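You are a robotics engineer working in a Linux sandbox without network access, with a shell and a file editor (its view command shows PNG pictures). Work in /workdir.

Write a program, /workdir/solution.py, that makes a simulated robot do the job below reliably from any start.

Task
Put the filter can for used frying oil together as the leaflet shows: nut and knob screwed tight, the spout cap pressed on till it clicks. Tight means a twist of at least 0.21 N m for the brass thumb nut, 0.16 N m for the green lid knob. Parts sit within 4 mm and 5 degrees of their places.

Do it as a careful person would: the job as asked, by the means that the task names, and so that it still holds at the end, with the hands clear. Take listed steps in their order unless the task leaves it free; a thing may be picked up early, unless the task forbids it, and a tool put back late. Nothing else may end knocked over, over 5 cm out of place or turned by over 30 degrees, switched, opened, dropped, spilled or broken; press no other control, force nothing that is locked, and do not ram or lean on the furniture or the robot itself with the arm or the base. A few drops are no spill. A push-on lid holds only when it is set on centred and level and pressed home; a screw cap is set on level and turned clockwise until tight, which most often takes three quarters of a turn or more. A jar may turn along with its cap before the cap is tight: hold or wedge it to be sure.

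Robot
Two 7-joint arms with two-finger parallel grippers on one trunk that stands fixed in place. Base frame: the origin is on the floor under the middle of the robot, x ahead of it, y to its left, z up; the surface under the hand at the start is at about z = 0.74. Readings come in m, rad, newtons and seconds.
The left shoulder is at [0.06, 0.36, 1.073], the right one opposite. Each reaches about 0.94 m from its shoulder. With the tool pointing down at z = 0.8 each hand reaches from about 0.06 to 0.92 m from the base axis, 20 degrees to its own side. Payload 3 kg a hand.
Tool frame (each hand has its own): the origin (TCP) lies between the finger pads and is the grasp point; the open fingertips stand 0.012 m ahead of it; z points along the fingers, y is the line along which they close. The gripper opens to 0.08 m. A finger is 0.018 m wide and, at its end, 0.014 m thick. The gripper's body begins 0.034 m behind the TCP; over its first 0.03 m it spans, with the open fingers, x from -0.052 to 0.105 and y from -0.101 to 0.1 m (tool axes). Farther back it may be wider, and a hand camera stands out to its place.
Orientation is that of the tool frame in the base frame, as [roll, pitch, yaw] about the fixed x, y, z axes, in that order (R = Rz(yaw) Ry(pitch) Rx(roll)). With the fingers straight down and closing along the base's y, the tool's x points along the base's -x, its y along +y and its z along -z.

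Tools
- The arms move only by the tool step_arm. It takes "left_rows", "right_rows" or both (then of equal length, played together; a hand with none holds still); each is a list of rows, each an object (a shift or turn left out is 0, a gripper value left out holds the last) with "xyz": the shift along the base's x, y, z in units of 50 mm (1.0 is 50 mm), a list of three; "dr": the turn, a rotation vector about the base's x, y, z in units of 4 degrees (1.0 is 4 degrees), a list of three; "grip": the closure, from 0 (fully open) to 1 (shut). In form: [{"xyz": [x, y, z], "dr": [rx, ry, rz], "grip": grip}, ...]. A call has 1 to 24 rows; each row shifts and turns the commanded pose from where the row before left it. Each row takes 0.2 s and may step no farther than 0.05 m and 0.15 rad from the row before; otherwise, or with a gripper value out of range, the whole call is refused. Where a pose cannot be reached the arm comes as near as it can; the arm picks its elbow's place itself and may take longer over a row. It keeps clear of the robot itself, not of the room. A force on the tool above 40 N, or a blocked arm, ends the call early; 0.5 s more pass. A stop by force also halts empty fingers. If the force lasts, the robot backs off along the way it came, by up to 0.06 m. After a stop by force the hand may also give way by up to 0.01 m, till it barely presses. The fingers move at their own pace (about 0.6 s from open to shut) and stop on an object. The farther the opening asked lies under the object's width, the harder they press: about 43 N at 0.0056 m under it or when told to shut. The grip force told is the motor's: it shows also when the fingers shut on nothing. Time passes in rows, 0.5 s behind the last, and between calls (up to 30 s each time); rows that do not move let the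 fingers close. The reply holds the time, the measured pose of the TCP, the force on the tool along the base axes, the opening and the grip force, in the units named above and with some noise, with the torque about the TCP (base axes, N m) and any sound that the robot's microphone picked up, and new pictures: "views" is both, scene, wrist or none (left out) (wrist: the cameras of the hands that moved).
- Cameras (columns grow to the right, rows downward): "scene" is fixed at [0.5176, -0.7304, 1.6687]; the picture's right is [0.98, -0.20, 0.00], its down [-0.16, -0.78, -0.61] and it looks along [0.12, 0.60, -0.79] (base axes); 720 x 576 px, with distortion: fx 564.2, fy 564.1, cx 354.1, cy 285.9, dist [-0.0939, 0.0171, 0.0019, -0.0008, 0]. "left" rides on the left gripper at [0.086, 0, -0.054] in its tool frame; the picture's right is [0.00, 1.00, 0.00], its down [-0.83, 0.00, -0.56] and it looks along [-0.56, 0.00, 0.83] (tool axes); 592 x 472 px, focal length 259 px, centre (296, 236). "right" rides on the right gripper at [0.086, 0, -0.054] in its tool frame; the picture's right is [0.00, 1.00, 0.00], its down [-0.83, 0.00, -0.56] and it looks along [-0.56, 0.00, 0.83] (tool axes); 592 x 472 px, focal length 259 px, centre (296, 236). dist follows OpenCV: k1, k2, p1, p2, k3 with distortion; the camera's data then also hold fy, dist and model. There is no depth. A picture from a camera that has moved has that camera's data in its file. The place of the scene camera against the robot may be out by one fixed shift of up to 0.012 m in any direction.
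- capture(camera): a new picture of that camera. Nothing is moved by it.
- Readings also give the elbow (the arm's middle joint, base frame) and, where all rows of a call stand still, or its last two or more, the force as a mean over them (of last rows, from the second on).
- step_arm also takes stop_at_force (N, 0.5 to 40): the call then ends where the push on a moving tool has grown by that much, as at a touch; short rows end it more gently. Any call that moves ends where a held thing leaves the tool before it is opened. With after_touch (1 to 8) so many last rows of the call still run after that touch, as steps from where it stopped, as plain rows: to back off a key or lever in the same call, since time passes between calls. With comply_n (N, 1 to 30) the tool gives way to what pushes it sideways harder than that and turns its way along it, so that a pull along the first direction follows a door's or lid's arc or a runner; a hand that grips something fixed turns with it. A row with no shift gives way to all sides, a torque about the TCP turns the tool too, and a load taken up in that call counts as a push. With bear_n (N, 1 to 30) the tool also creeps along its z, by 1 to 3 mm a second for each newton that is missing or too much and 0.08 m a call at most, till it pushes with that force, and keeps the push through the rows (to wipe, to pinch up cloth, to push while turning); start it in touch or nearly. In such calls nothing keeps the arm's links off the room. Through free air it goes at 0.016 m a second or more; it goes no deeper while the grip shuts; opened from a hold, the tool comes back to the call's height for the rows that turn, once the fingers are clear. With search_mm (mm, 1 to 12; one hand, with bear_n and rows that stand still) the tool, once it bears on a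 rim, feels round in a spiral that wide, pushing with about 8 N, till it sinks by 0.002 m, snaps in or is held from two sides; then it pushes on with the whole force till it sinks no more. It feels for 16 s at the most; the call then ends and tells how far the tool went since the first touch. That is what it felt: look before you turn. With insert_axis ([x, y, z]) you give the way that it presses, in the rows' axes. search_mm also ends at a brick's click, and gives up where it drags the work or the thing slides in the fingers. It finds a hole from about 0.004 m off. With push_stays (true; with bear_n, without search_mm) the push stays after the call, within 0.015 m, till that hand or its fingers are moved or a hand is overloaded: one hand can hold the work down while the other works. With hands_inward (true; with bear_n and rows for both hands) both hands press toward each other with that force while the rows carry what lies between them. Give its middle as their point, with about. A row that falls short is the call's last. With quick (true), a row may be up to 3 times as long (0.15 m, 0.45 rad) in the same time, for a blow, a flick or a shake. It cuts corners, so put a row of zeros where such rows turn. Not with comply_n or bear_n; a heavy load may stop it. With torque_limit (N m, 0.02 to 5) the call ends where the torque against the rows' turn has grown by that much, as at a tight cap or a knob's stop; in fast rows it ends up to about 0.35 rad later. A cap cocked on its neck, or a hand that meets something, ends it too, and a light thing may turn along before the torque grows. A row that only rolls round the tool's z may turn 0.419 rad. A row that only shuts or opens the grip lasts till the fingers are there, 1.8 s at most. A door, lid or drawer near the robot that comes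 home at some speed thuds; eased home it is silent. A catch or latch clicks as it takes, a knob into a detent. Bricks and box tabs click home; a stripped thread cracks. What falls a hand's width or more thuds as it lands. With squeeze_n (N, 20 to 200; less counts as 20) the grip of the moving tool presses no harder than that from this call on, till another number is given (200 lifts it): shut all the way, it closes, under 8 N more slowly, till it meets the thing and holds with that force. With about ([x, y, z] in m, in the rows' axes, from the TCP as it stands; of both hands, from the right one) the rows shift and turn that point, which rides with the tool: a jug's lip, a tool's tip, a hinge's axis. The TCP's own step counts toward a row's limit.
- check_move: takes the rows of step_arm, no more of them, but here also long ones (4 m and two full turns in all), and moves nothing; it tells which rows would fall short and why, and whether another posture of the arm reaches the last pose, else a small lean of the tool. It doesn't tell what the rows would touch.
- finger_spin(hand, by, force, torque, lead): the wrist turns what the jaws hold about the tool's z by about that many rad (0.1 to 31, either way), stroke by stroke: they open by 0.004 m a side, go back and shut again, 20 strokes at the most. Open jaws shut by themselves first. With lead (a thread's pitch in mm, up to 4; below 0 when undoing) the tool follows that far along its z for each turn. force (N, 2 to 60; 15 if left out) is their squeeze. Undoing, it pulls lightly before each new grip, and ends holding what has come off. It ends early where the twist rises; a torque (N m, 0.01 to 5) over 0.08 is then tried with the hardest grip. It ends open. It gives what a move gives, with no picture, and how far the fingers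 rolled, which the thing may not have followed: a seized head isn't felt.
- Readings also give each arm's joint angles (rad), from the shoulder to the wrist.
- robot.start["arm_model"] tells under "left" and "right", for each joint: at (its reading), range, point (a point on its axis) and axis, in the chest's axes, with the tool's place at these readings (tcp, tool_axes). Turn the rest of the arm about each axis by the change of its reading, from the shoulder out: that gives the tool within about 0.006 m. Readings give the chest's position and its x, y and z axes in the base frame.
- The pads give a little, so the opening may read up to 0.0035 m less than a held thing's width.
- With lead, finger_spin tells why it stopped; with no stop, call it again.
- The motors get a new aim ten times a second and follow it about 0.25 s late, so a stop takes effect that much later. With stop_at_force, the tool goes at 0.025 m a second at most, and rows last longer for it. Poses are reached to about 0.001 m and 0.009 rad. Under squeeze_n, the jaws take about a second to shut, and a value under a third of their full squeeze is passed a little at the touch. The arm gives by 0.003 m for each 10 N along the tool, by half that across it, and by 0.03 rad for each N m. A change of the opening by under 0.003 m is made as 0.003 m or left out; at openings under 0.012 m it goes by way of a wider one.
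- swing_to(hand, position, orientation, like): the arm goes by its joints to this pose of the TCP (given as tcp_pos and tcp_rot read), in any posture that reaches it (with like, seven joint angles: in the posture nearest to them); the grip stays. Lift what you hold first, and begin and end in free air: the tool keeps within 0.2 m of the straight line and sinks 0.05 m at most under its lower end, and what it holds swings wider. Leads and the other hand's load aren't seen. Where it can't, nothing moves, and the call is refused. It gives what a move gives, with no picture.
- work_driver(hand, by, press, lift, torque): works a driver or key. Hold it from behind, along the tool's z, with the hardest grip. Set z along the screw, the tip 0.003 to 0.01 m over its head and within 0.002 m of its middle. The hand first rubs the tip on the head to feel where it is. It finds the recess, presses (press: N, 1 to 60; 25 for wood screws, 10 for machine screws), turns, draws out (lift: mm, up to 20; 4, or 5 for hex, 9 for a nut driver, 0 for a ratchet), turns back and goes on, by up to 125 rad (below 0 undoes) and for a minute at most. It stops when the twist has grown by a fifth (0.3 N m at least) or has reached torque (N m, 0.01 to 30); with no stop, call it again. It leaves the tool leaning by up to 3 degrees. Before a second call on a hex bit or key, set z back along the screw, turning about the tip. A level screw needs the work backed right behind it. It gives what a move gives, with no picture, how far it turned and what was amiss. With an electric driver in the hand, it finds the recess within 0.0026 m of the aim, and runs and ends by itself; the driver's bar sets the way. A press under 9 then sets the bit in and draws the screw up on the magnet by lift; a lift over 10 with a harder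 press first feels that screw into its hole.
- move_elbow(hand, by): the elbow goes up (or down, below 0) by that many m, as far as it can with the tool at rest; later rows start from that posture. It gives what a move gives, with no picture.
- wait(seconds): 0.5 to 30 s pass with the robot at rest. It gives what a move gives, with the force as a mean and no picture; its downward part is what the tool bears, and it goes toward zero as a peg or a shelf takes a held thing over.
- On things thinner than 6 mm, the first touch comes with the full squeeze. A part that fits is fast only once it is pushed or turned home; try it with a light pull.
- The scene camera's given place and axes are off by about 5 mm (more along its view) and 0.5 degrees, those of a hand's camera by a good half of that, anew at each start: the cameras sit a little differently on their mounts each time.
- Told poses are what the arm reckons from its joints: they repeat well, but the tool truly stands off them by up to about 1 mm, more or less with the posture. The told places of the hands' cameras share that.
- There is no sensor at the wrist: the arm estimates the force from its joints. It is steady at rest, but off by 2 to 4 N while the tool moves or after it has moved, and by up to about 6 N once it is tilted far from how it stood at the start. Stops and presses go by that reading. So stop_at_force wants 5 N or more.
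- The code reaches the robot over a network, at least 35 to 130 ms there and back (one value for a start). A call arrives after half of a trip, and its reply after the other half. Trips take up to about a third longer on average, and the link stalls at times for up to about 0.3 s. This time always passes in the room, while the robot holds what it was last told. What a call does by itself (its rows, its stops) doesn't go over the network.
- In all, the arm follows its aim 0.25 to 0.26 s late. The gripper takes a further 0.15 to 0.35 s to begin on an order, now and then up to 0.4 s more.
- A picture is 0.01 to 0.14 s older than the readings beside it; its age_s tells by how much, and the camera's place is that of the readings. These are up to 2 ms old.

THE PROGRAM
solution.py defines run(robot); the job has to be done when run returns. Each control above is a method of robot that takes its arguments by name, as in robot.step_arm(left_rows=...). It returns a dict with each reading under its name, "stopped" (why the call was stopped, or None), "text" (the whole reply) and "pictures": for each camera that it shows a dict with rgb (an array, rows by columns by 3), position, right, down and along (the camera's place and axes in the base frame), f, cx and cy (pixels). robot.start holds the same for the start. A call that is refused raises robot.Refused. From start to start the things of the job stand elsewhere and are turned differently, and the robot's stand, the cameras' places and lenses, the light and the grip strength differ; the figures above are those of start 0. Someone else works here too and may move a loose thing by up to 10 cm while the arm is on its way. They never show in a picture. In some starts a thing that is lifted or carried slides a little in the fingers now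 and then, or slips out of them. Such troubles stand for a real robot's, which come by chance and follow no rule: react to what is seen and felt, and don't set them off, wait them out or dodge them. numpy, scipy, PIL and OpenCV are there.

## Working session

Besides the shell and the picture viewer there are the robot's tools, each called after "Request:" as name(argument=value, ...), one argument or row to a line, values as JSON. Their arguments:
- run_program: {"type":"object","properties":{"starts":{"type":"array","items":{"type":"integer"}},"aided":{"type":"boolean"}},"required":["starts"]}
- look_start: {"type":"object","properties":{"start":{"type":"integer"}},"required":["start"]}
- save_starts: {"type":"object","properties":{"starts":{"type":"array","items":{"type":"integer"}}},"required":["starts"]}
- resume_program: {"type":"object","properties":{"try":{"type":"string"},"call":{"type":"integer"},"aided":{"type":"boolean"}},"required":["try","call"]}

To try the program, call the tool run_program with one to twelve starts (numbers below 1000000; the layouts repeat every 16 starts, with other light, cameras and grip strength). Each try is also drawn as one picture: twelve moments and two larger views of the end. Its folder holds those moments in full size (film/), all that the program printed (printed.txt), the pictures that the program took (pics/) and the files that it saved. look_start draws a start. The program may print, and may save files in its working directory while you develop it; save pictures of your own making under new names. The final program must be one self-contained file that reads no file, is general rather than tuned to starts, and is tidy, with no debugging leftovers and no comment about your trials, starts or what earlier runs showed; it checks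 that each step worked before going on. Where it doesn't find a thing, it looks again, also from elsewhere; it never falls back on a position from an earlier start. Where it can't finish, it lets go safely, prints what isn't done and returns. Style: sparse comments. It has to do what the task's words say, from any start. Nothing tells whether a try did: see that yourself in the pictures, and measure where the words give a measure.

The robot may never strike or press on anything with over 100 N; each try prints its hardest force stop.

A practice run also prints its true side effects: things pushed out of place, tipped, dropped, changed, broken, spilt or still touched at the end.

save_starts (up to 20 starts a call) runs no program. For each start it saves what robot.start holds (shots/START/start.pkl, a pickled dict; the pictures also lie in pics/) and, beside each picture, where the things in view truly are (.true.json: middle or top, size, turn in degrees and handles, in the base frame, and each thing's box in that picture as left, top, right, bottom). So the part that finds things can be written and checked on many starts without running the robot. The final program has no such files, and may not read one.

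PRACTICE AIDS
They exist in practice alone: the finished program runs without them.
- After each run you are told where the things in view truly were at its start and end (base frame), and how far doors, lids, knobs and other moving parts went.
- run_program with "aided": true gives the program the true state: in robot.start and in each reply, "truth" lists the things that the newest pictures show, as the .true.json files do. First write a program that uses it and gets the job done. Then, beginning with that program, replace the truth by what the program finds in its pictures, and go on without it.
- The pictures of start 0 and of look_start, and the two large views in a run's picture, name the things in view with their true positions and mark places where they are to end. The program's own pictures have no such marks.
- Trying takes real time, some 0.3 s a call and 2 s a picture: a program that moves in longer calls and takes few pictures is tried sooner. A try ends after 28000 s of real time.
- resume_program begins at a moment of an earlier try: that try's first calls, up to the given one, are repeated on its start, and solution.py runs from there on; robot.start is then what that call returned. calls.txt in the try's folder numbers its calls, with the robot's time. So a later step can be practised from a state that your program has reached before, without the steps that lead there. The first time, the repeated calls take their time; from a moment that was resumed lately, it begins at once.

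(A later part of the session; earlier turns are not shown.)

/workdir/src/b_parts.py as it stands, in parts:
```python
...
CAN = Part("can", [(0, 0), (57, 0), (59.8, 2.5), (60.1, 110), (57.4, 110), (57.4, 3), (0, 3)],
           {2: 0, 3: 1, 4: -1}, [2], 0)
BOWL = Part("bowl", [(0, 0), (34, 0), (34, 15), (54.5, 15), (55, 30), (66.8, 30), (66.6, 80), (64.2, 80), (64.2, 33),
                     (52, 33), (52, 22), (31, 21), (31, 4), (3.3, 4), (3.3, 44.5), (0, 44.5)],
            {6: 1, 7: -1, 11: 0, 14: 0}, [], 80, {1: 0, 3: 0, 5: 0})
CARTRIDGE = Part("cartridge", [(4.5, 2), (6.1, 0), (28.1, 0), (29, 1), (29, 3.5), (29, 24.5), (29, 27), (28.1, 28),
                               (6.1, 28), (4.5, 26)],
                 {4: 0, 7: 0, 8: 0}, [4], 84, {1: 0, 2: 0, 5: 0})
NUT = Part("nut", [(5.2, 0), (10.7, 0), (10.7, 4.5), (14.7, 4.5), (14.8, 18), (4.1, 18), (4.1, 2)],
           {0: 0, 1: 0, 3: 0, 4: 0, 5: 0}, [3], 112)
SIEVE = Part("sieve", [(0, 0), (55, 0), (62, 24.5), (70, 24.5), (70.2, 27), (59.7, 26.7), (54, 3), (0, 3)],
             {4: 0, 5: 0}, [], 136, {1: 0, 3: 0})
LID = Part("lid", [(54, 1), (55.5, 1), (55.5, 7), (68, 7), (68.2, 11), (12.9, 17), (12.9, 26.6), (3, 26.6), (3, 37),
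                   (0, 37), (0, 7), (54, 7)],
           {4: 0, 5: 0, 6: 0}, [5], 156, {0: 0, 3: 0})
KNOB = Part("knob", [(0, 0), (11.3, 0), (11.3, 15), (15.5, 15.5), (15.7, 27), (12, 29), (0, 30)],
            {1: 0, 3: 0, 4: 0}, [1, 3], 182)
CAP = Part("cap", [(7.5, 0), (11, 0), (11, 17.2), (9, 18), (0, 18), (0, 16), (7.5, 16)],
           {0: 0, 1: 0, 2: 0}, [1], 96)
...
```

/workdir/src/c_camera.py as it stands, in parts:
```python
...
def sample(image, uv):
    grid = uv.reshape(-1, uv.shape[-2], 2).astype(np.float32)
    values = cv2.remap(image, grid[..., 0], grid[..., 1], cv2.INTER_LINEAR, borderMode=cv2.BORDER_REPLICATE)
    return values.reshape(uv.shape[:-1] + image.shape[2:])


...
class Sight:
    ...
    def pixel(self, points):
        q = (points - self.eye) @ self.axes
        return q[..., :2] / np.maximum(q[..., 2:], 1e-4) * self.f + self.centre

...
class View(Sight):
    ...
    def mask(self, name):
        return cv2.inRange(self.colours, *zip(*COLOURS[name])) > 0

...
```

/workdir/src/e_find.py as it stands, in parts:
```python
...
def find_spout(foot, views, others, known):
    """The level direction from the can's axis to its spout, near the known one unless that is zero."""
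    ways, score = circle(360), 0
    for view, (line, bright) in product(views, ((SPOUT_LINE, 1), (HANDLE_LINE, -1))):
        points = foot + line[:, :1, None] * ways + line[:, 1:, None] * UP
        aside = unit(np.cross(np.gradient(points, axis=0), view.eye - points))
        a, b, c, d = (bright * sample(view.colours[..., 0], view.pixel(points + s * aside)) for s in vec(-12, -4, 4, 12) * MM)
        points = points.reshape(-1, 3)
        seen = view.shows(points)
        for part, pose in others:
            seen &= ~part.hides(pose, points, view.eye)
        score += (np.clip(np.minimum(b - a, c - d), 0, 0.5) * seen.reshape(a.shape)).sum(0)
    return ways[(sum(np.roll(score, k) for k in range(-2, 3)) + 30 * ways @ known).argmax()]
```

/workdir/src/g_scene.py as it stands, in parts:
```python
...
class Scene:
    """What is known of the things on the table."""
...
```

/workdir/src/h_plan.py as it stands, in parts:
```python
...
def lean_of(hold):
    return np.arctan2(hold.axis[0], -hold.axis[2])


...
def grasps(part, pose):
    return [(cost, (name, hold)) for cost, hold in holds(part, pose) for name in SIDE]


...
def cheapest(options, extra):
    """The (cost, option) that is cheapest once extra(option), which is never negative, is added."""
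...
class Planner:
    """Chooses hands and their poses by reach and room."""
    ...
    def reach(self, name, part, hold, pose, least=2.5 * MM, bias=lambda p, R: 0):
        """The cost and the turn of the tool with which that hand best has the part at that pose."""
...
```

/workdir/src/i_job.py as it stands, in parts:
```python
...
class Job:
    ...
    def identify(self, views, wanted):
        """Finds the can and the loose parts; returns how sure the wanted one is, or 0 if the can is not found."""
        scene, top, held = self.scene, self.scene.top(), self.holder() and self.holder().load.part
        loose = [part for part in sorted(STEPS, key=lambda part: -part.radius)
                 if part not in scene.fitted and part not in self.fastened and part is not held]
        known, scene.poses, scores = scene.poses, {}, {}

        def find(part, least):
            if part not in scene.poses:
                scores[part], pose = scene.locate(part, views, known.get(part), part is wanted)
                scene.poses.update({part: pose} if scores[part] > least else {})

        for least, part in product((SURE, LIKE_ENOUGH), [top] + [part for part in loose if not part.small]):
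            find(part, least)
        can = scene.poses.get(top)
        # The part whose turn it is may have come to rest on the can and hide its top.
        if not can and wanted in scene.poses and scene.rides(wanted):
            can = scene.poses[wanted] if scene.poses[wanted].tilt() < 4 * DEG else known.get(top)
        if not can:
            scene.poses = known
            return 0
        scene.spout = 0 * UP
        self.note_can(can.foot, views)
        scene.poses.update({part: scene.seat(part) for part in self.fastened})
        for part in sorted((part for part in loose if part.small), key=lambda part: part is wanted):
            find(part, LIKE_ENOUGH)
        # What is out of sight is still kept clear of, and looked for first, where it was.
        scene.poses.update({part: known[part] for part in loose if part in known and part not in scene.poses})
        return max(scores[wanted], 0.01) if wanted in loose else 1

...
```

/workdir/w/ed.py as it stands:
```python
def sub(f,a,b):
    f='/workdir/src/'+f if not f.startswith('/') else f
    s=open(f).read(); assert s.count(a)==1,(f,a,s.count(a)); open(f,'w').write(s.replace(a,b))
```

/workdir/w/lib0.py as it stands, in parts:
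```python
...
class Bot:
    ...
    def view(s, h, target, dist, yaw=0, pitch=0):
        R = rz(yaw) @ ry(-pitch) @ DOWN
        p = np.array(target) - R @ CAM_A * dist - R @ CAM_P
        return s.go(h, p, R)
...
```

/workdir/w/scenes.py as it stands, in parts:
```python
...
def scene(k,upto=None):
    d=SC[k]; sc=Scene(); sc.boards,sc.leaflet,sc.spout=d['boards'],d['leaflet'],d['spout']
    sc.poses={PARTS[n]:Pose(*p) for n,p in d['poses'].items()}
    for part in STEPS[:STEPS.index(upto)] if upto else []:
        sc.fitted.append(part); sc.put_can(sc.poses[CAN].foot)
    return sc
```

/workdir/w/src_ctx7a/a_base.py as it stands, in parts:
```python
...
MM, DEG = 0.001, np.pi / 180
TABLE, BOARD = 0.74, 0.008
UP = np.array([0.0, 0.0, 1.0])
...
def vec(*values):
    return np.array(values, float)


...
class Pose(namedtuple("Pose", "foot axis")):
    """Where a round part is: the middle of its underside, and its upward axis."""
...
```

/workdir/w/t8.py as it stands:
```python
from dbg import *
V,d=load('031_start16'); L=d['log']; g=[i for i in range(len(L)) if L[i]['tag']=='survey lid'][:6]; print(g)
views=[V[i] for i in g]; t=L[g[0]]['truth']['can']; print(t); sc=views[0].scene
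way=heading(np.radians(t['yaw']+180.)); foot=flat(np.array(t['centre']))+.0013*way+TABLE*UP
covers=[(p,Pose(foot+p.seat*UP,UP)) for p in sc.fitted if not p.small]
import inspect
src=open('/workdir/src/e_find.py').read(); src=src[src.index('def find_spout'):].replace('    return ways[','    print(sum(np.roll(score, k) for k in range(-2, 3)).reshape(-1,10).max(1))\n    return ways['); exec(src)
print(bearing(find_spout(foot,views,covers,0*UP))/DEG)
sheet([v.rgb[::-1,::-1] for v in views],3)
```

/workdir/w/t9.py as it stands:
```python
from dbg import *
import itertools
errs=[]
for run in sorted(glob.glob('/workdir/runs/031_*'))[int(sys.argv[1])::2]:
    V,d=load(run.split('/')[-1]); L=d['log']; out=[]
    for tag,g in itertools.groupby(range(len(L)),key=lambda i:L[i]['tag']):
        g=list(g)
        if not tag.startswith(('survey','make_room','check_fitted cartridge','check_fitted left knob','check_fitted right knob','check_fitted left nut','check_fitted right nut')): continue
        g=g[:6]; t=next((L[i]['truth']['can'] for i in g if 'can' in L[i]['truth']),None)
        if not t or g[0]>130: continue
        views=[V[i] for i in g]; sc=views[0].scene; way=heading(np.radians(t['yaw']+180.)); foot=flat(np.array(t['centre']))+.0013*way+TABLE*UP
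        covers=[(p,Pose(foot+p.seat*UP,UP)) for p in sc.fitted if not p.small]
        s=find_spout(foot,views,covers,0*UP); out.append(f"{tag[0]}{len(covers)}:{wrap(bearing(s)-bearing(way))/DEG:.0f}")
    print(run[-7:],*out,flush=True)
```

View /workdir/w/a.png

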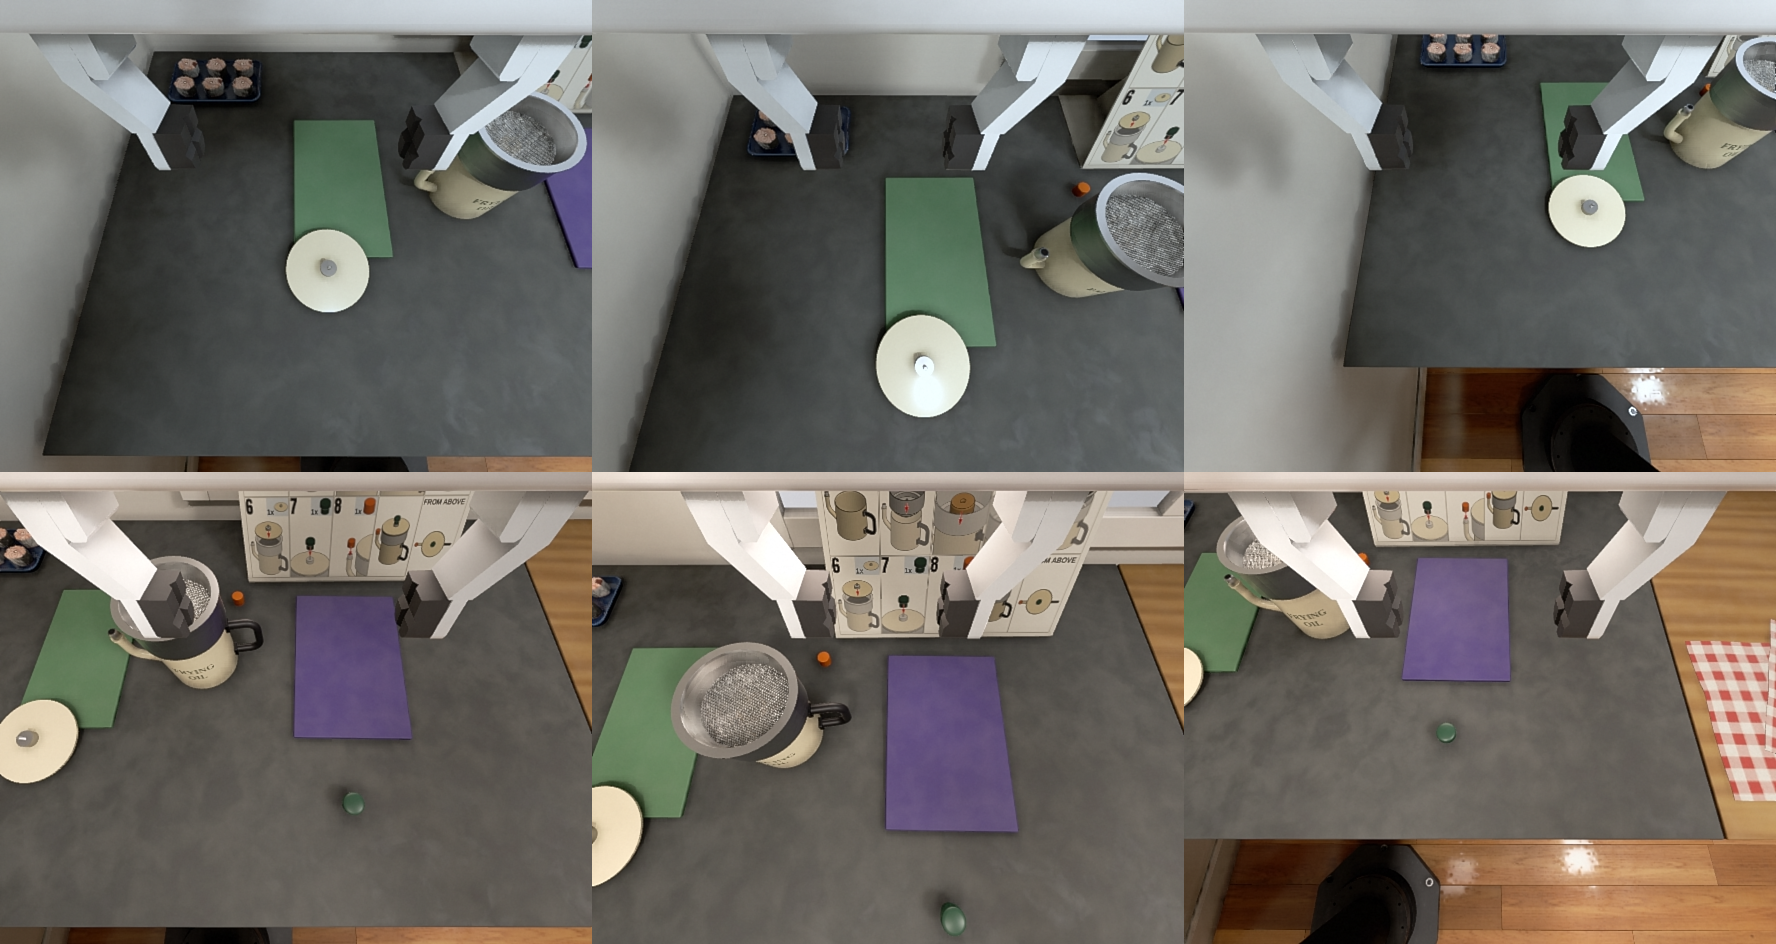

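```bash
cd /workdir && cat > /tmp/e1.py <<'EOF'
import sys,re; sys.path.insert(0,'/workdir/w')
from ed import sub
sub('e_find.py','''        points = points.reshape(-1, 3)
''','''        cream = bright * (sample(np.float32(view.mask("can")), view.pixel(points)) - 0.5)
        points = points.reshape(-1, 3)
''')
sub('e_find.py','(np.clip(np.minimum(b - a, c - d), 0, 0.5) * seen','((np.clip(np.minimum(b - a, c - d), 0, 0.5) + 0.15 * cream) * seen')
sub('e_find.py','+ 30 * ways @ known','+ 15 * ways @ known')
sub('i_job.py','''        scene.spout = 0 * UP
        self.note_can''','''        self.note_can''')
EOF
python /tmp/e1.py && cd w && python t8.py | tail -2; (python t9.py 0 > /tmp/o0 2>&1 & python t9.py 1 > /tmp/o1 2>&1; wait; cat /tmp/o0 /tmp/o1); cat > t10.py <<'EOF'
from scenes import *
sc=scene(8)
for part in (BOWL,SIEVE,LID,CARTRIDGE,NUT,KNOB,CAP):
    s=Scene(); s.spout=sc.spout; s.leaflet=None; s.poses={CAN:Pose(vec(.6,.0,TABLE),UP)}
    out=[]
    for y in (0,.1,.2,.3):
        best=None
        for x in np.arange(.84,1.05,.01):
            pose=Pose(vec(x,y,TABLE),UP); pl=Planner(s,np.zeros((0,3)))
            c,o=cheapest(grasps(part,pose),lambda o:pl.reach(o[0],part,o[1],pose)[0])
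            if not o: break
            best=(round(x,2),round(lean_of(o[1])/DEG),round(np.arcsin(o[1].axis[1])/DEG))
        out.append(best and tuple(map(float,best)))
    print(part.name,out,flush=True)
EOF
python t10.py
```

```text
[15.31 14.38  9.18  5.18  8.21  9.28  9.69  9.1  19.38 29.04 34.09 21.47 11.45  9.45  7.73  7.67  1.92  2.7   2.06  9.29  8.83  3.29  4.58  5.41  5.23  4.79  6.26  5.48 14.2  11.61  4.74  3.6   6.1  12.33 14.88 15.19]
104.0
start16 s1:2 c2:2 s3:6 s4:4 c4:1 m4:0 s4:1 s4:1
start18 s1:0 s2:-1 c2:2 c4:1 m4:0 s4:0
start21 s1:0 s1:0 s2:-1 s2:-1 s2:-1 c2:3 s4:0 s4:0
start24 s1:0 s1:0
start26 s1:0 s2:0 c2:-1 s4:1 c4:1
start29 s1:0 c2:0 c4:0
start17 s1:0 c2:0 s3:1 c4:0 m4:1 s4:0
start19 s1:0 c2:0 c4:1
start23 s1:0 c2:1 c4:167
start25 s1:1 m2:1 s2:0 s2:0 m2:0 s2:0 s2:0
start28 s1:-1 c2:-3 s3:0 c4:-1 s4:-1 s4:-1 s4:-1
start31 s1:1 c2:-2 c4:1
bowl [(0.93, 0.0, -30.0), (0.97, 15.0, 30.0), (0.99, 0.0, 30.0), (1.0, 0.0, 30.0)]
sieve [(0.87, 0.0, -13.0), (0.91, 0.0, 13.0), (0.93, 0.0, 13.0), (0.94, 0.0, 13.0)]
lid [(0.86, 40.0, 0.0), (0.89, -30.0, 0.0), (0.92, 40.0, 0.0), (0.93, -35.0, 0.0)]
cartridge [(0.87, 45.0, 0.0), (0.91, 55.0, 0.0), (0.94, 60.0, 0.0), (0.95, 60.0, 0.0)]
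nut [(0.86, 45.0, 0.0), (0.9, 50.0, 0.0), (0.92, 45.0, 0.0), (0.93, 50.0, 0.0)]
knob [(0.87, 50.0, 0.0), (0.91, 65.0, 0.0), (0.93, 50.0, 0.0), (0.94, 40.0, 0.0)]
cap [(0.86, 45.0, 0.0), (0.9, 50.0, 0.0), (0.92, 45.0, 0.0), (0.93, 50.0, 0.0)]
```

```bash
cd /workdir && ls && wc -l src/*.py
```

```text
pics
runs
shots
solution.py
src
start0
w
   99 src/a_base.py
  102 src/b_parts.py
  218 src/c_camera.py
   63 src/d_fit.py
  241 src/e_find.py
  152 src/f_arm.py
  154 src/g_scene.py
  265 src/h_plan.py
  555 src/i_job.py
 1849 total
```

```bash
cd /workdir && cat src/a_base.py src/b_parts.py src/c_camera.py
```

```text
"""Puts the filter can together: bowl, cartridge, nut, sieve, lid, knob, spout cap."""
from collections import namedtuple
from copy import copy
from functools import cached_property
from itertools import chain, islice, product

import cv2
import numpy as np
from scipy.spatial import cKDTree
from scipy.spatial.distance import cdist
from scipy.spatial.transform import Rotation

MM, DEG = 0.001, np.pi / 180
TABLE, BOARD = 0.74, 0.008
UP = np.array([0.0, 0.0, 1.0])
DOWN = np.diag([-1.0, 1.0, -1.0])
SIDE = {"left": 1, "right": -1}
OTHER = {"left": "right", "right": "left"}
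norm = np.linalg.norm


class Trouble(Exception):
    """A step did not work out and may be tried again."""


class Lost(Trouble):
    """Something is not where it was last seen; views are the pictures that show it."""

    def __init__(self, text, views=()):
        super().__init__(text)
        self.views = list(views)


def vec(*values):
    return np.array(values, float)


def unit(v):
    return v / (norm(v, axis=-1, keepdims=True) + 1e-12)


def flat(v):
    return v * [1, 1, 0]


def heading(angle):
    return np.stack([np.cos(angle), np.sin(angle), 0 * angle], -1)


def circle(n):
    return heading(np.arange(n) * 2 * np.pi / n)


def bearing(v):
    return np.arctan2(v[1], v[0])


def wrap(angle):
    return (angle + np.pi) % (2 * np.pi) - np.pi


def rot(rotvec):
    return Rotation.from_rotvec(rotvec).as_matrix()


def rotvec(R):
    return Rotation.from_matrix(R).as_rotvec()


def between(a, b):
    return np.arccos(np.clip(a @ b, -1, 1))


def swing(a, b):
    """The least rotation that takes direction a to direction b."""
    axis = np.cross(a, b)
    if norm(axis) < 1e-9:
        axis = np.cross(a, [0.6, 0.64, 0.48])
    return rot(unit(axis) * between(a, b))


class Pose(namedtuple("Pose", "foot axis")):
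    """Where a round part is: the middle of its underside, and its upward axis."""

    def at(self, height):
        return self.foot + height * self.axis

    def tilt(self):
        return between(self.axis, UP)

    def out_of(self, p, R):
        return Pose(p + R @ self.foot, R @ self.axis)

    def into(self, p, R):
        return Pose((self.foot - p) @ R, self.axis @ R)


def stands(pose):
    return pose.tilt() < 25 * DEG
class Part:
    """A solid of revolution.

    outline: its section as (radius, height) corners in mm, counter-clockwise.
    rings: the corners that show as edges, each with its brighter side (1 inside, -1 outside, 0 either).
    walls: the corners from which an outer wall rises.
    seat: the height of its underside above the can's, once it is fitted.
    under: the rings that show from below, if they are others.
    """

    def __init__(self, name, outline, rings, walls, seat, under=None):
        self.name, self.rings, self.walls, self.under = name, rings, walls, under or rings
        self.outline, self.seat = np.array(outline) * MM, seat * MM
        self.radius, self.height = self.outline.max(0)
        self.small = self.radius < 0.04
        self.run = np.roll(self.outline, -1, 0) - self.outline

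    def middle(self, pose):
        return pose.at(self.height / 2)

    def lowest(self, pose):
        return pose.foot[2] + (self.outline @ vec(-norm(pose.axis[:2]), pose.axis[2])).min()

    @cached_property
    def skin(self):
        rings = [a + run * t for a, run in zip(self.outline, self.run)
                 for t in np.linspace(0, 1, int(norm(run) / 0.009) + 1, endpoint=False)]
        return np.vstack([r * circle(max(12, int(r / MM))) + h * UP for r, h in rings])

    def surface(self, pose):
        return pose.foot + self.skin @ swing(UP, pose.axis).T

    def contour(self, pose, eye, spacing):
        """Points on the edges seen from eye, with their tangents and brighter sides."""
        frame = swing(UP, pose.axis)
        e = (eye - pose.foot) @ frame
        points, tangents, sides = [], [], []
        for k, side in (self.rings if e[2] > self.height / 2 else self.under).items():
            r, h = self.outline[k]
            n = int(np.clip(2 * np.pi * r / spacing, 10, 110))
            a = np.arange(n) * 2 * np.pi / n
            points.append(r * heading(a) + h * UP)
            tangents.append(heading(a + np.pi / 2) * np.sign(e[2] - h))
            sides.append(np.full(n, side))
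        for k in self.walls:
            (r, h), (dr, dh) = self.outline[k], self.run[k]
            cos = (r + (e[2] - h) * dr / dh) / (norm(e[:2]) + 1e-9)
            if abs(cos) < 1:
                t = np.linspace(0.15, 0.85, int(np.clip(dh * np.sqrt(1 - cos ** 2) / spacing, 2, 14)))[:, None]
                for a in bearing(e) + np.arccos(cos) * vec(1, -1):
                    points.append((r + t * dr) * heading(a) + (h + t * dh) * UP)
                    tangents.append(np.tile(unit(dr * heading(a) + dh * UP), (len(t), 1)))
                    sides.append(np.zeros(len(t)))
        return pose.foot + np.vstack(points) @ frame.T, np.vstack(tangents) @ frame.T, np.concatenate(sides)

    def hides(self, pose, points, eye):
        """Whether the part lies between each of the points and eye."""
        frame = swing(UP, pose.axis)
        o, d = (points - pose.foot) @ frame, unit(eye - points) @ frame
        (r0, h0), (dr, dh) = self.outline.T, self.run.T
        u, v = dh * r0 + dr * (o[:, 2:] - h0), dr * d[:, 2:]
        a = dh ** 2 * (d[:, :2] ** 2).sum(1)[:, None] - v * v
        b = dh ** 2 * (o[:, :2] * d[:, :2]).sum(1)[:, None] - u * v
        c = dh ** 2 * (o[:, :2] ** 2).sum(1)[:, None] - u * u
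        disc = np.where(dh == 0, 0, b * b - a * c)
        hidden = np.zeros(len(points), bool)
        for sign in (1, -1):
            t = (sign * np.sqrt(np.abs(disc)) - b) / (a + 1e-30)
            q = o[:, None] + t[..., None] * d[:, None]
            s = ((norm(q[..., :2], axis=2) - r0) * dr + (q[..., 2] - h0) * dh) / (dr ** 2 + dh ** 2)
            met = (disc >= 0) & ((u + v * t) * dh >= 0) & (s > 0) & (s < 1)
            hidden |= (met & (t > 0.8 * MM)).any(1)
        return hidden


CAN = Part("can", [(0, 0), (57, 0), (59.8, 2.5), (60.1, 110), (57.4, 110), (57.4, 3), (0, 3)],
           {2: 0, 3: 1, 4: -1}, [2], 0)
BOWL = Part("bowl", [(0, 0), (34, 0), (34, 15), (54.5, 15), (55, 30), (66.8, 30), (66.6, 80), (64.2, 80), (64.2, 33),
                     (52, 33), (52, 22), (31, 21), (31, 4), (3.3, 4), (3.3, 44.5), (0, 44.5)],
            {6: 1, 7: -1, 11: 0, 14: 0}, [], 80, {1: 0, 3: 0, 5: 0})
CARTRIDGE = Part("cartridge", [(4.5, 2), (6.1, 0), (28.1, 0), (29, 1), (29, 3.5), (29, 24.5), (29, 27), (28.1, 28),
                               (6.1, 28), (4.5, 26)],
                 {4: 0, 7: 0, 8: 0}, [4], 84, {1: 0, 2: 0, 5: 0})
NUT = Part("nut", [(5.2, 0), (10.7, 0), (10.7, 4.5), (14.7, 4.5), (14.8, 18), (4.1, 18), (4.1, 2)],
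           {0: 0, 1: 0, 3: 0, 4: 0, 5: 0}, [3], 112)
SIEVE = Part("sieve", [(0, 0), (55, 0), (62, 24.5), (70, 24.5), (70.2, 27), (59.7, 26.7), (54, 3), (0, 3)],
             {4: 0, 5: 0}, [], 136, {1: 0, 3: 0})
LID = Part("lid", [(54, 1), (55.5, 1), (55.5, 7), (68, 7), (68.2, 11), (12.9, 17), (12.9, 26.6), (3, 26.6), (3, 37),
                   (0, 37), (0, 7), (54, 7)],
           {4: 0, 5: 0, 6: 0}, [5], 156, {0: 0, 3: 0})
KNOB = Part("knob", [(0, 0), (11.3, 0), (11.3, 15), (15.5, 15.5), (15.7, 27), (12, 29), (0, 30)],
            {1: 0, 3: 0, 4: 0}, [1, 3], 182)
CAP = Part("cap", [(7.5, 0), (11, 0), (11, 17.2), (9, 18), (0, 18), (0, 16), (7.5, 16)],
           {0: 0, 1: 0, 2: 0}, [1], 96)
SPOUT = Part("spout", [(0, 0), (9.5, 0), (9.5, 5), (7.2, 5), (7.2, 17), (5, 17), (5, 7), (0, 7)],
             {2: 0, 3: 0, 4: 0, 5: 0}, [3], 91)
STEPS = [BOWL, CARTRIDGE, NUT, SIEVE, LID, KNOB, CAP]
SPOUT_REACH = 0.1055
# The middle lines of the spout and the handle: distance from the can's axis toward the spout, and height.
SPOUT_LINE = np.array([(65, 39), (75, 47), (88, 58), (97, 69), (103, 80)]) * MM
HANDLE_LINE = np.array([(-68, 92), (-80, 92), (-92, 92), (-103, 85), (-106, 72), (-106, 58), (-102, 45), (-88, 32),
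                        (-72, 27)]) * MM
LENS = vec(0.086, 0, -0.054)
LENS_AXES = np.array([[0, 1, 0], [-0.82707, 0, -0.5621], [-0.5621, 0, 0.82707]]).T
# The white outline of a finger as its hand's camera sees it: pairs of ends, in mm from the pad's face.
FINGER_EDGES = np.array([
    [(8.47, 9.2, 10.79), (8.18, 14.32, 10.9)], [(8.71, 14.42, 10.32), (9.08, 14.33, -8.55)],
    [(9.3, 15.99, -6.11), (10.52, 25.16, -21.91)], [(10.55, 25.14, -21.93), (10.51, 25.19, -34.0)],
    [(8.92, 9.23, -8.03), (8.88, 9.04, 10.34)], [(-8.99, 7.71, -5.46), (9.59, 7.81, -5.27)],
    [(-9.66, 12.23, -13.06), (-9.11, 7.81, -5.37)]]) * MM
FINGER_BOXES = np.array([
    [(-10, -0.5, -9.5), (10, 15.5, 12)], [(-11, 7, -14), (11, 21.5, -5)],
    [(-11, 11, -21), (11, 25.5, -12)], [(-12, 8, -40), (12, 26.5, -18)], [(-22, -45, -90), (22, 110, -34)]]) * MM
# Ranges of log brightness, hue and chroma.
COLOURS = {
    "can": ((-0.6, 1.2), (-10, 45), (0.06, 0.45)), "bowl": ((-3, 2), (-180, 180), (0, 0.3)),
    "cartridge": ((-0.4, 1.2), (0, 38), (0.26, 0.8)), "nut": ((-1.5, 1.2), (-8, 18), (0.55, 3)),
    "sieve": ((0.05, 2), (-180, 180), (0, 0.16)), "lid": ((0.3, 2), (-180, 180), (0, 0.3)),
    "knob": ((-1.5, 0.6), (-120, -78), (0.12, 0.8)), "cap": ((-1.2, 1.2), (17, 45), (0.6, 3)),
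    "purple board": ((-0.7, 0.7), (145, 175), (0.17, 0.7)), "green board": ((-0.7, 0.7), (-80, -55), (0.15, 0.5)),
    "paper": ((0.2, 2), (-180, 180), (0, 0.25))}


def sample(image, uv):
    grid = uv.reshape(-1, uv.shape[-2], 2).astype(np.float32)
    values = cv2.remap(image, grid[..., 0], grid[..., 1], cv2.INTER_LINEAR, borderMode=cv2.BORDER_REPLICATE)
    return values.reshape(uv.shape[:-1] + image.shape[2:])


def robust_step(J, misfit, prior, offset):
    """One Gauss-Newton step that gives little weight to stray points; prior pulls offset to zero."""
    weight = 1 / (1 + misfit ** 2 / 4) ** 2
    H = (J.T * weight) @ J + prior
    return np.linalg.solve(H, (J.T * weight) @ misfit - prior @ offset)


class Sight:
    """The geometry of a hand's camera at one pose of that hand."""

    def __init__(self, camera, p, R, opening, load=None):
        self.camera, self.tool, self.opening, self.load = camera, (p, R), opening, load
        self.f, self.centre, self.size = camera.f, camera.centre, camera.size
        self.mount(camera.shift)

    def mount(self, shift):
        p, R = self.tool
        self.eye, self.axes = p + R @ (LENS + shift[:3]), R @ LENS_AXES @ rot(shift[3:])

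    def pixel(self, points):
        q = (points - self.eye) @ self.axes
        return q[..., :2] / np.maximum(q[..., 2:], 1e-4) * self.f + self.centre

    def ray(self, uv):
        d = (uv - self.centre) / self.f
        return np.concatenate([d, np.ones_like(d[..., :1])], -1) @ self.axes.T

    def on_level(self, uv, z):
        d = self.ray(uv)
        return self.eye + d * (z - self.eye[2]) / np.minimum(d[..., 2:], -1e-3)

    def inside(self, uv):
        return ((uv > 3) & (uv < self.size - 4)).all(-1)

    def shows(self, points):
        """Whether the points are in the picture and clear of the hand's own fingers and load."""
        p, R = self.tool
        o, eye = (points - p) @ R, (self.eye - p) @ R
        boxes = FINGER_BOXES + [0, self.opening / 2, 0]
        boxes = np.vstack([boxes, boxes * [1, -1, 1]])
        t = (boxes - o[:, None, None]) / (eye - o + 1e-12)[:, None, None]
        hit = np.maximum(t.min(2).max(2), 0) < t.max(2).min(2)
        covered = hit.any(1) | (self.load.part.hides(self.load.hold, o, eye) if self.load else False)
        return self.inside(self.pixel(points)) & ~covered


class View(Sight):
    """A picture taken from a sight."""

    def __init__(self, rgb, *sight):
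        super().__init__(*sight)
        self.smooth = cv2.GaussianBlur(rgb.astype(np.float32), (0, 0), 0.7)
        self.tones = self.smooth @ np.float32([[0.33, 1.1, 0.35], [0.34, -1.1, 0.35], [0.33, 0, -0.7]])

    @cached_property
    def free(self):
        """The pixels that the hand's own fingers and load leave free."""
        p, R = self.tool
        mask = np.ones(self.smooth.shape[:2], np.uint8)
        solids = [np.array(list(product(*box.T))) * [1, side, 1]
                  for box, side in product(FINGER_BOXES + [0, self.opening / 2, 0], (1, -1))]
        for corners in solids + ([self.load.part.surface(self.load.hold)] if self.load else []):
            corners[:, 2] = np.maximum(corners[:, 2], -0.05)
            cv2.fillConvexPoly(mask, cv2.convexHull(self.pixel(p + corners @ R.T).astype(np.int32)), 0)
        return cv2.erode(mask, np.ones((5, 5), np.uint8)) > 0

    @cached_property
    def colours(self):
        """Log brightness, hue (degrees from yellow toward red) and chroma, all against the table's grey."""
        r, g, b = cv2.split(np.log((self.smooth + 10) / (self.camera.grey + 10)))
        red, yellow = r - g, (r + g) / 2 - b
        return cv2.merge([(r + g + b) / 3, np.degrees(np.arctan2(red, yellow)), np.hypot(red, yellow)])

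    @cached_property
    def lines(self):
        return cv2.Canny(np.uint8(self.smooth), 25, 60, L2gradient=True) * self.free

    @cached_property
    def off_lines(self):
        return cv2.distanceTransform(np.uint8(self.lines == 0), cv2.DIST_L2, 3)

    @cached_property
    def ellipses(self):
        """The ellipses that long smooth lines belong to, as maps from the unit circle to pixels."""
        ring, found = circle(48) + UP, []
        for line, n in product(cv2.findContours(self.lines, cv2.RETR_LIST, cv2.CHAIN_APPROX_NONE)[0], (70, 110, 170, 270)):
            for arc in (line[k:k + n, 0] for k in range(0, len(line) - n, n // 5)):
                centre, size, angle = cv2.fitEllipse(arc)
                if min(size) > 15 and 50 < max(size) < 450:
                    axes = rot(angle * DEG * UP)[:2, :2] * size / 2
                    if norm(np.linalg.solve(axes, (arc - centre).T), axis=0).std() * min(size) < 1.4:
                        oval = np.c_[axes, centre]
                        found.append((np.exp(-sample(self.off_lines, ring @ oval.T) ** 2 / 2).mean(), oval))
        kept = []
        for share, oval in sorted(found, key=lambda f: -f[0]):
            if share > 0.35 and all(cKDTree(ring @ other.T).query(ring @ oval.T)[0].mean() > 6 for other in kept):
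                kept.append(oval)
        return kept

    def circles(self):
        """The circles that the ellipses may be: from the eye to the middle, in radii, and the axis toward the eye."""
        for oval in self.ellipses:
            back = np.linalg.inv(self.axes @ np.vstack([(oval - np.outer(self.centre, UP)) / self.f, UP]))
            (c, b, a), frame = np.linalg.eigh(back.T @ np.diag([1, 1, -1]) @ back)
            line = frame[:, 0] * np.sign(frame[:, 0] @ self.axes[:, 2]) * np.sqrt((b - c) / (a - c))
            for aside in frame[:, 2] * vec(1, -1)[:, None] * np.sqrt((a - b) / (a - c)):
                yield line * np.sqrt(-a / c) - aside * np.sqrt(-c / a), -line - aside

    def mask(self, name):
        return cv2.inRange(self.colours, *zip(*COLOURS[name])) > 0

    def across(self, points, tangents):
        """The pixels of edge points, the edges' normals there, and pixels along those per metre of shift."""
        uv = self.pixel(points)
        t = unit(self.pixel(points + 1e-4 * tangents) - uv)
        n = np.stack([-t[:, 1], t[:, 0]], 1)
        depth = (points - self.eye) @ self.axes[:, 2:]
        slope = np.c_[n * self.f, -(n * (uv - self.centre)).sum(1)] / depth
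        return uv, n, slope @ self.axes.T

    def contrast(self, uv, n, side, reach):
        """How much of an edge there is at half-pixel steps along each normal, from 0 to 1."""
        s = np.arange(-2 * reach - 2, 2 * reach + 3) / 2
        tones = sample(self.tones, uv[:, None] + n[:, None] * s[:, None])
        step = tones[:, :-4] - tones[:, 4:]
        size = norm(step, axis=2) * (step[..., 0] * side[:, None] >= 0)
        return s[2:-2], size ** 2 / (size ** 2 + 1.2 * (tones[:, 2:-2, 0] + 20))

    def edges(self, uv, n, side, reach):
        """The offsets of the likeliest edges along the normals, and their strengths."""
        s, c = self.contrast(uv, n, side, reach + 1)
        peak = (c[:, 1:-1] >= c[:, :-2]) & (c[:, 1:-1] > c[:, 2:])
        worth = peak * c[:, 1:-1] * np.exp(-0.5 * (s[1:-1] / (0.8 * reach)) ** 2)
        k, i = worth.argmax(1), np.arange(len(uv))
        a, b, d = (np.sqrt(c[i, k + j] / (1 - c[i, k + j])) for j in range(3))
        fine = np.clip(0.5 * (a - d) / (a - 2 * b + d - 1e-9), -0.5, 0.5)
        return s[k + 1] + fine / 2, c[i, k + 1] * peak[i, k]


class Camera:
    """What a hand's camera is found to be like: its place on its mount, and the table's colour in it."""

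    def __init__(self, picture):
        self.f, self.centre = picture["f"], vec(picture["cx"], picture["cy"]) - 0.5
        self.size = vec(*picture["rgb"].shape[1::-1])
        self.shift, self.grey = np.zeros(6), np.full(3, 100, np.float32)

    @staticmethod
    def finger_edges(view):
        t = np.linspace(0.15, 0.85, 9)[:, None, None]
        a, b = FINGER_EDGES[:, 0], FINGER_EDGES[:, 1]
        points = (a + t * (b - a)).reshape(-1, 3) + [0, view.opening / 2, 0]
        tangents = np.tile(unit(b - a), (len(t), 1))
        p, R = view.tool
        return p + np.vstack([points, points * [1, -1, 1]]) @ R.T, np.vstack([tangents, tangents * [-1, 1, -1]]) @ R.T

    def calibrate(self, views):
        """Finds the mount from the fingers in the pictures; returns the share of their edges that fit."""
        grid = np.array(list(product(np.arange(-14, 15, 1.5) * MM, repeat=3)))
        score = 0
        for view in views:
            view.mount(np.zeros(6))
            points, tangents = self.finger_edges(view)
            n = view.across(points, tangents)[1]
            uv = view.pixel(points - (grid @ view.tool[1].T)[:, None])
            grey = cv2.GaussianBlur(view.tones[..., 0], (0, 0), 1.3)
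            score += np.clip(sample(grey, uv + 2 * n) - sample(grey, uv - 2 * n), 0, 60).sum(1)
        self.shift = np.r_[grid[score.argmax()], 0, 0, 0]
        prior = np.diag(vec(4 * MM, 4 * MM, 4 * MM, 0.25 * DEG, 0.25 * DEG, 0.25 * DEG) ** -2)
        for reach in (5, 4, 3, 2, 2, 2, 2):
            J, misfit = [], []
            for view in views:
                view.mount(self.shift)
                points, tangents = self.finger_edges(view)
                uv, n, slope = view.across(points, tangents)
                off, strength = view.edges(uv, n, -np.ones(len(uv)), reach)
                use = (strength > 0.5) & view.inside(uv + [0, 20])
                J.append(np.c_[-slope @ view.tool[1], np.cross(slope, points - view.eye) @ view.axes][use])
                misfit.append(off[use])
            noise = 0.15 * reach
            misfit = np.concatenate(misfit)
            self.shift = self.shift + robust_step(np.vstack(J) / noise, misfit / noise, prior, self.shift)
        floor = np.array([(x, y, TABLE) for x in np.arange(0.4, 0.85, 0.02) for y in np.arange(-0.45, 0.5, 0.02)])
        seen = []
        for view in views:
            view.mount(self.shift)
            seen.append(sample(view.smooth, view.pixel(floor[view.shows(floor)])))
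        seen = np.vstack(seen) + 1
        cast = np.median(seen / seen.mean(1, keepdims=True), 0)
        self.grey = np.float32(cast * np.median(seen.mean(1)))
        return (np.abs(misfit) < 0.7).sum() / (len(views) * len(points))
```

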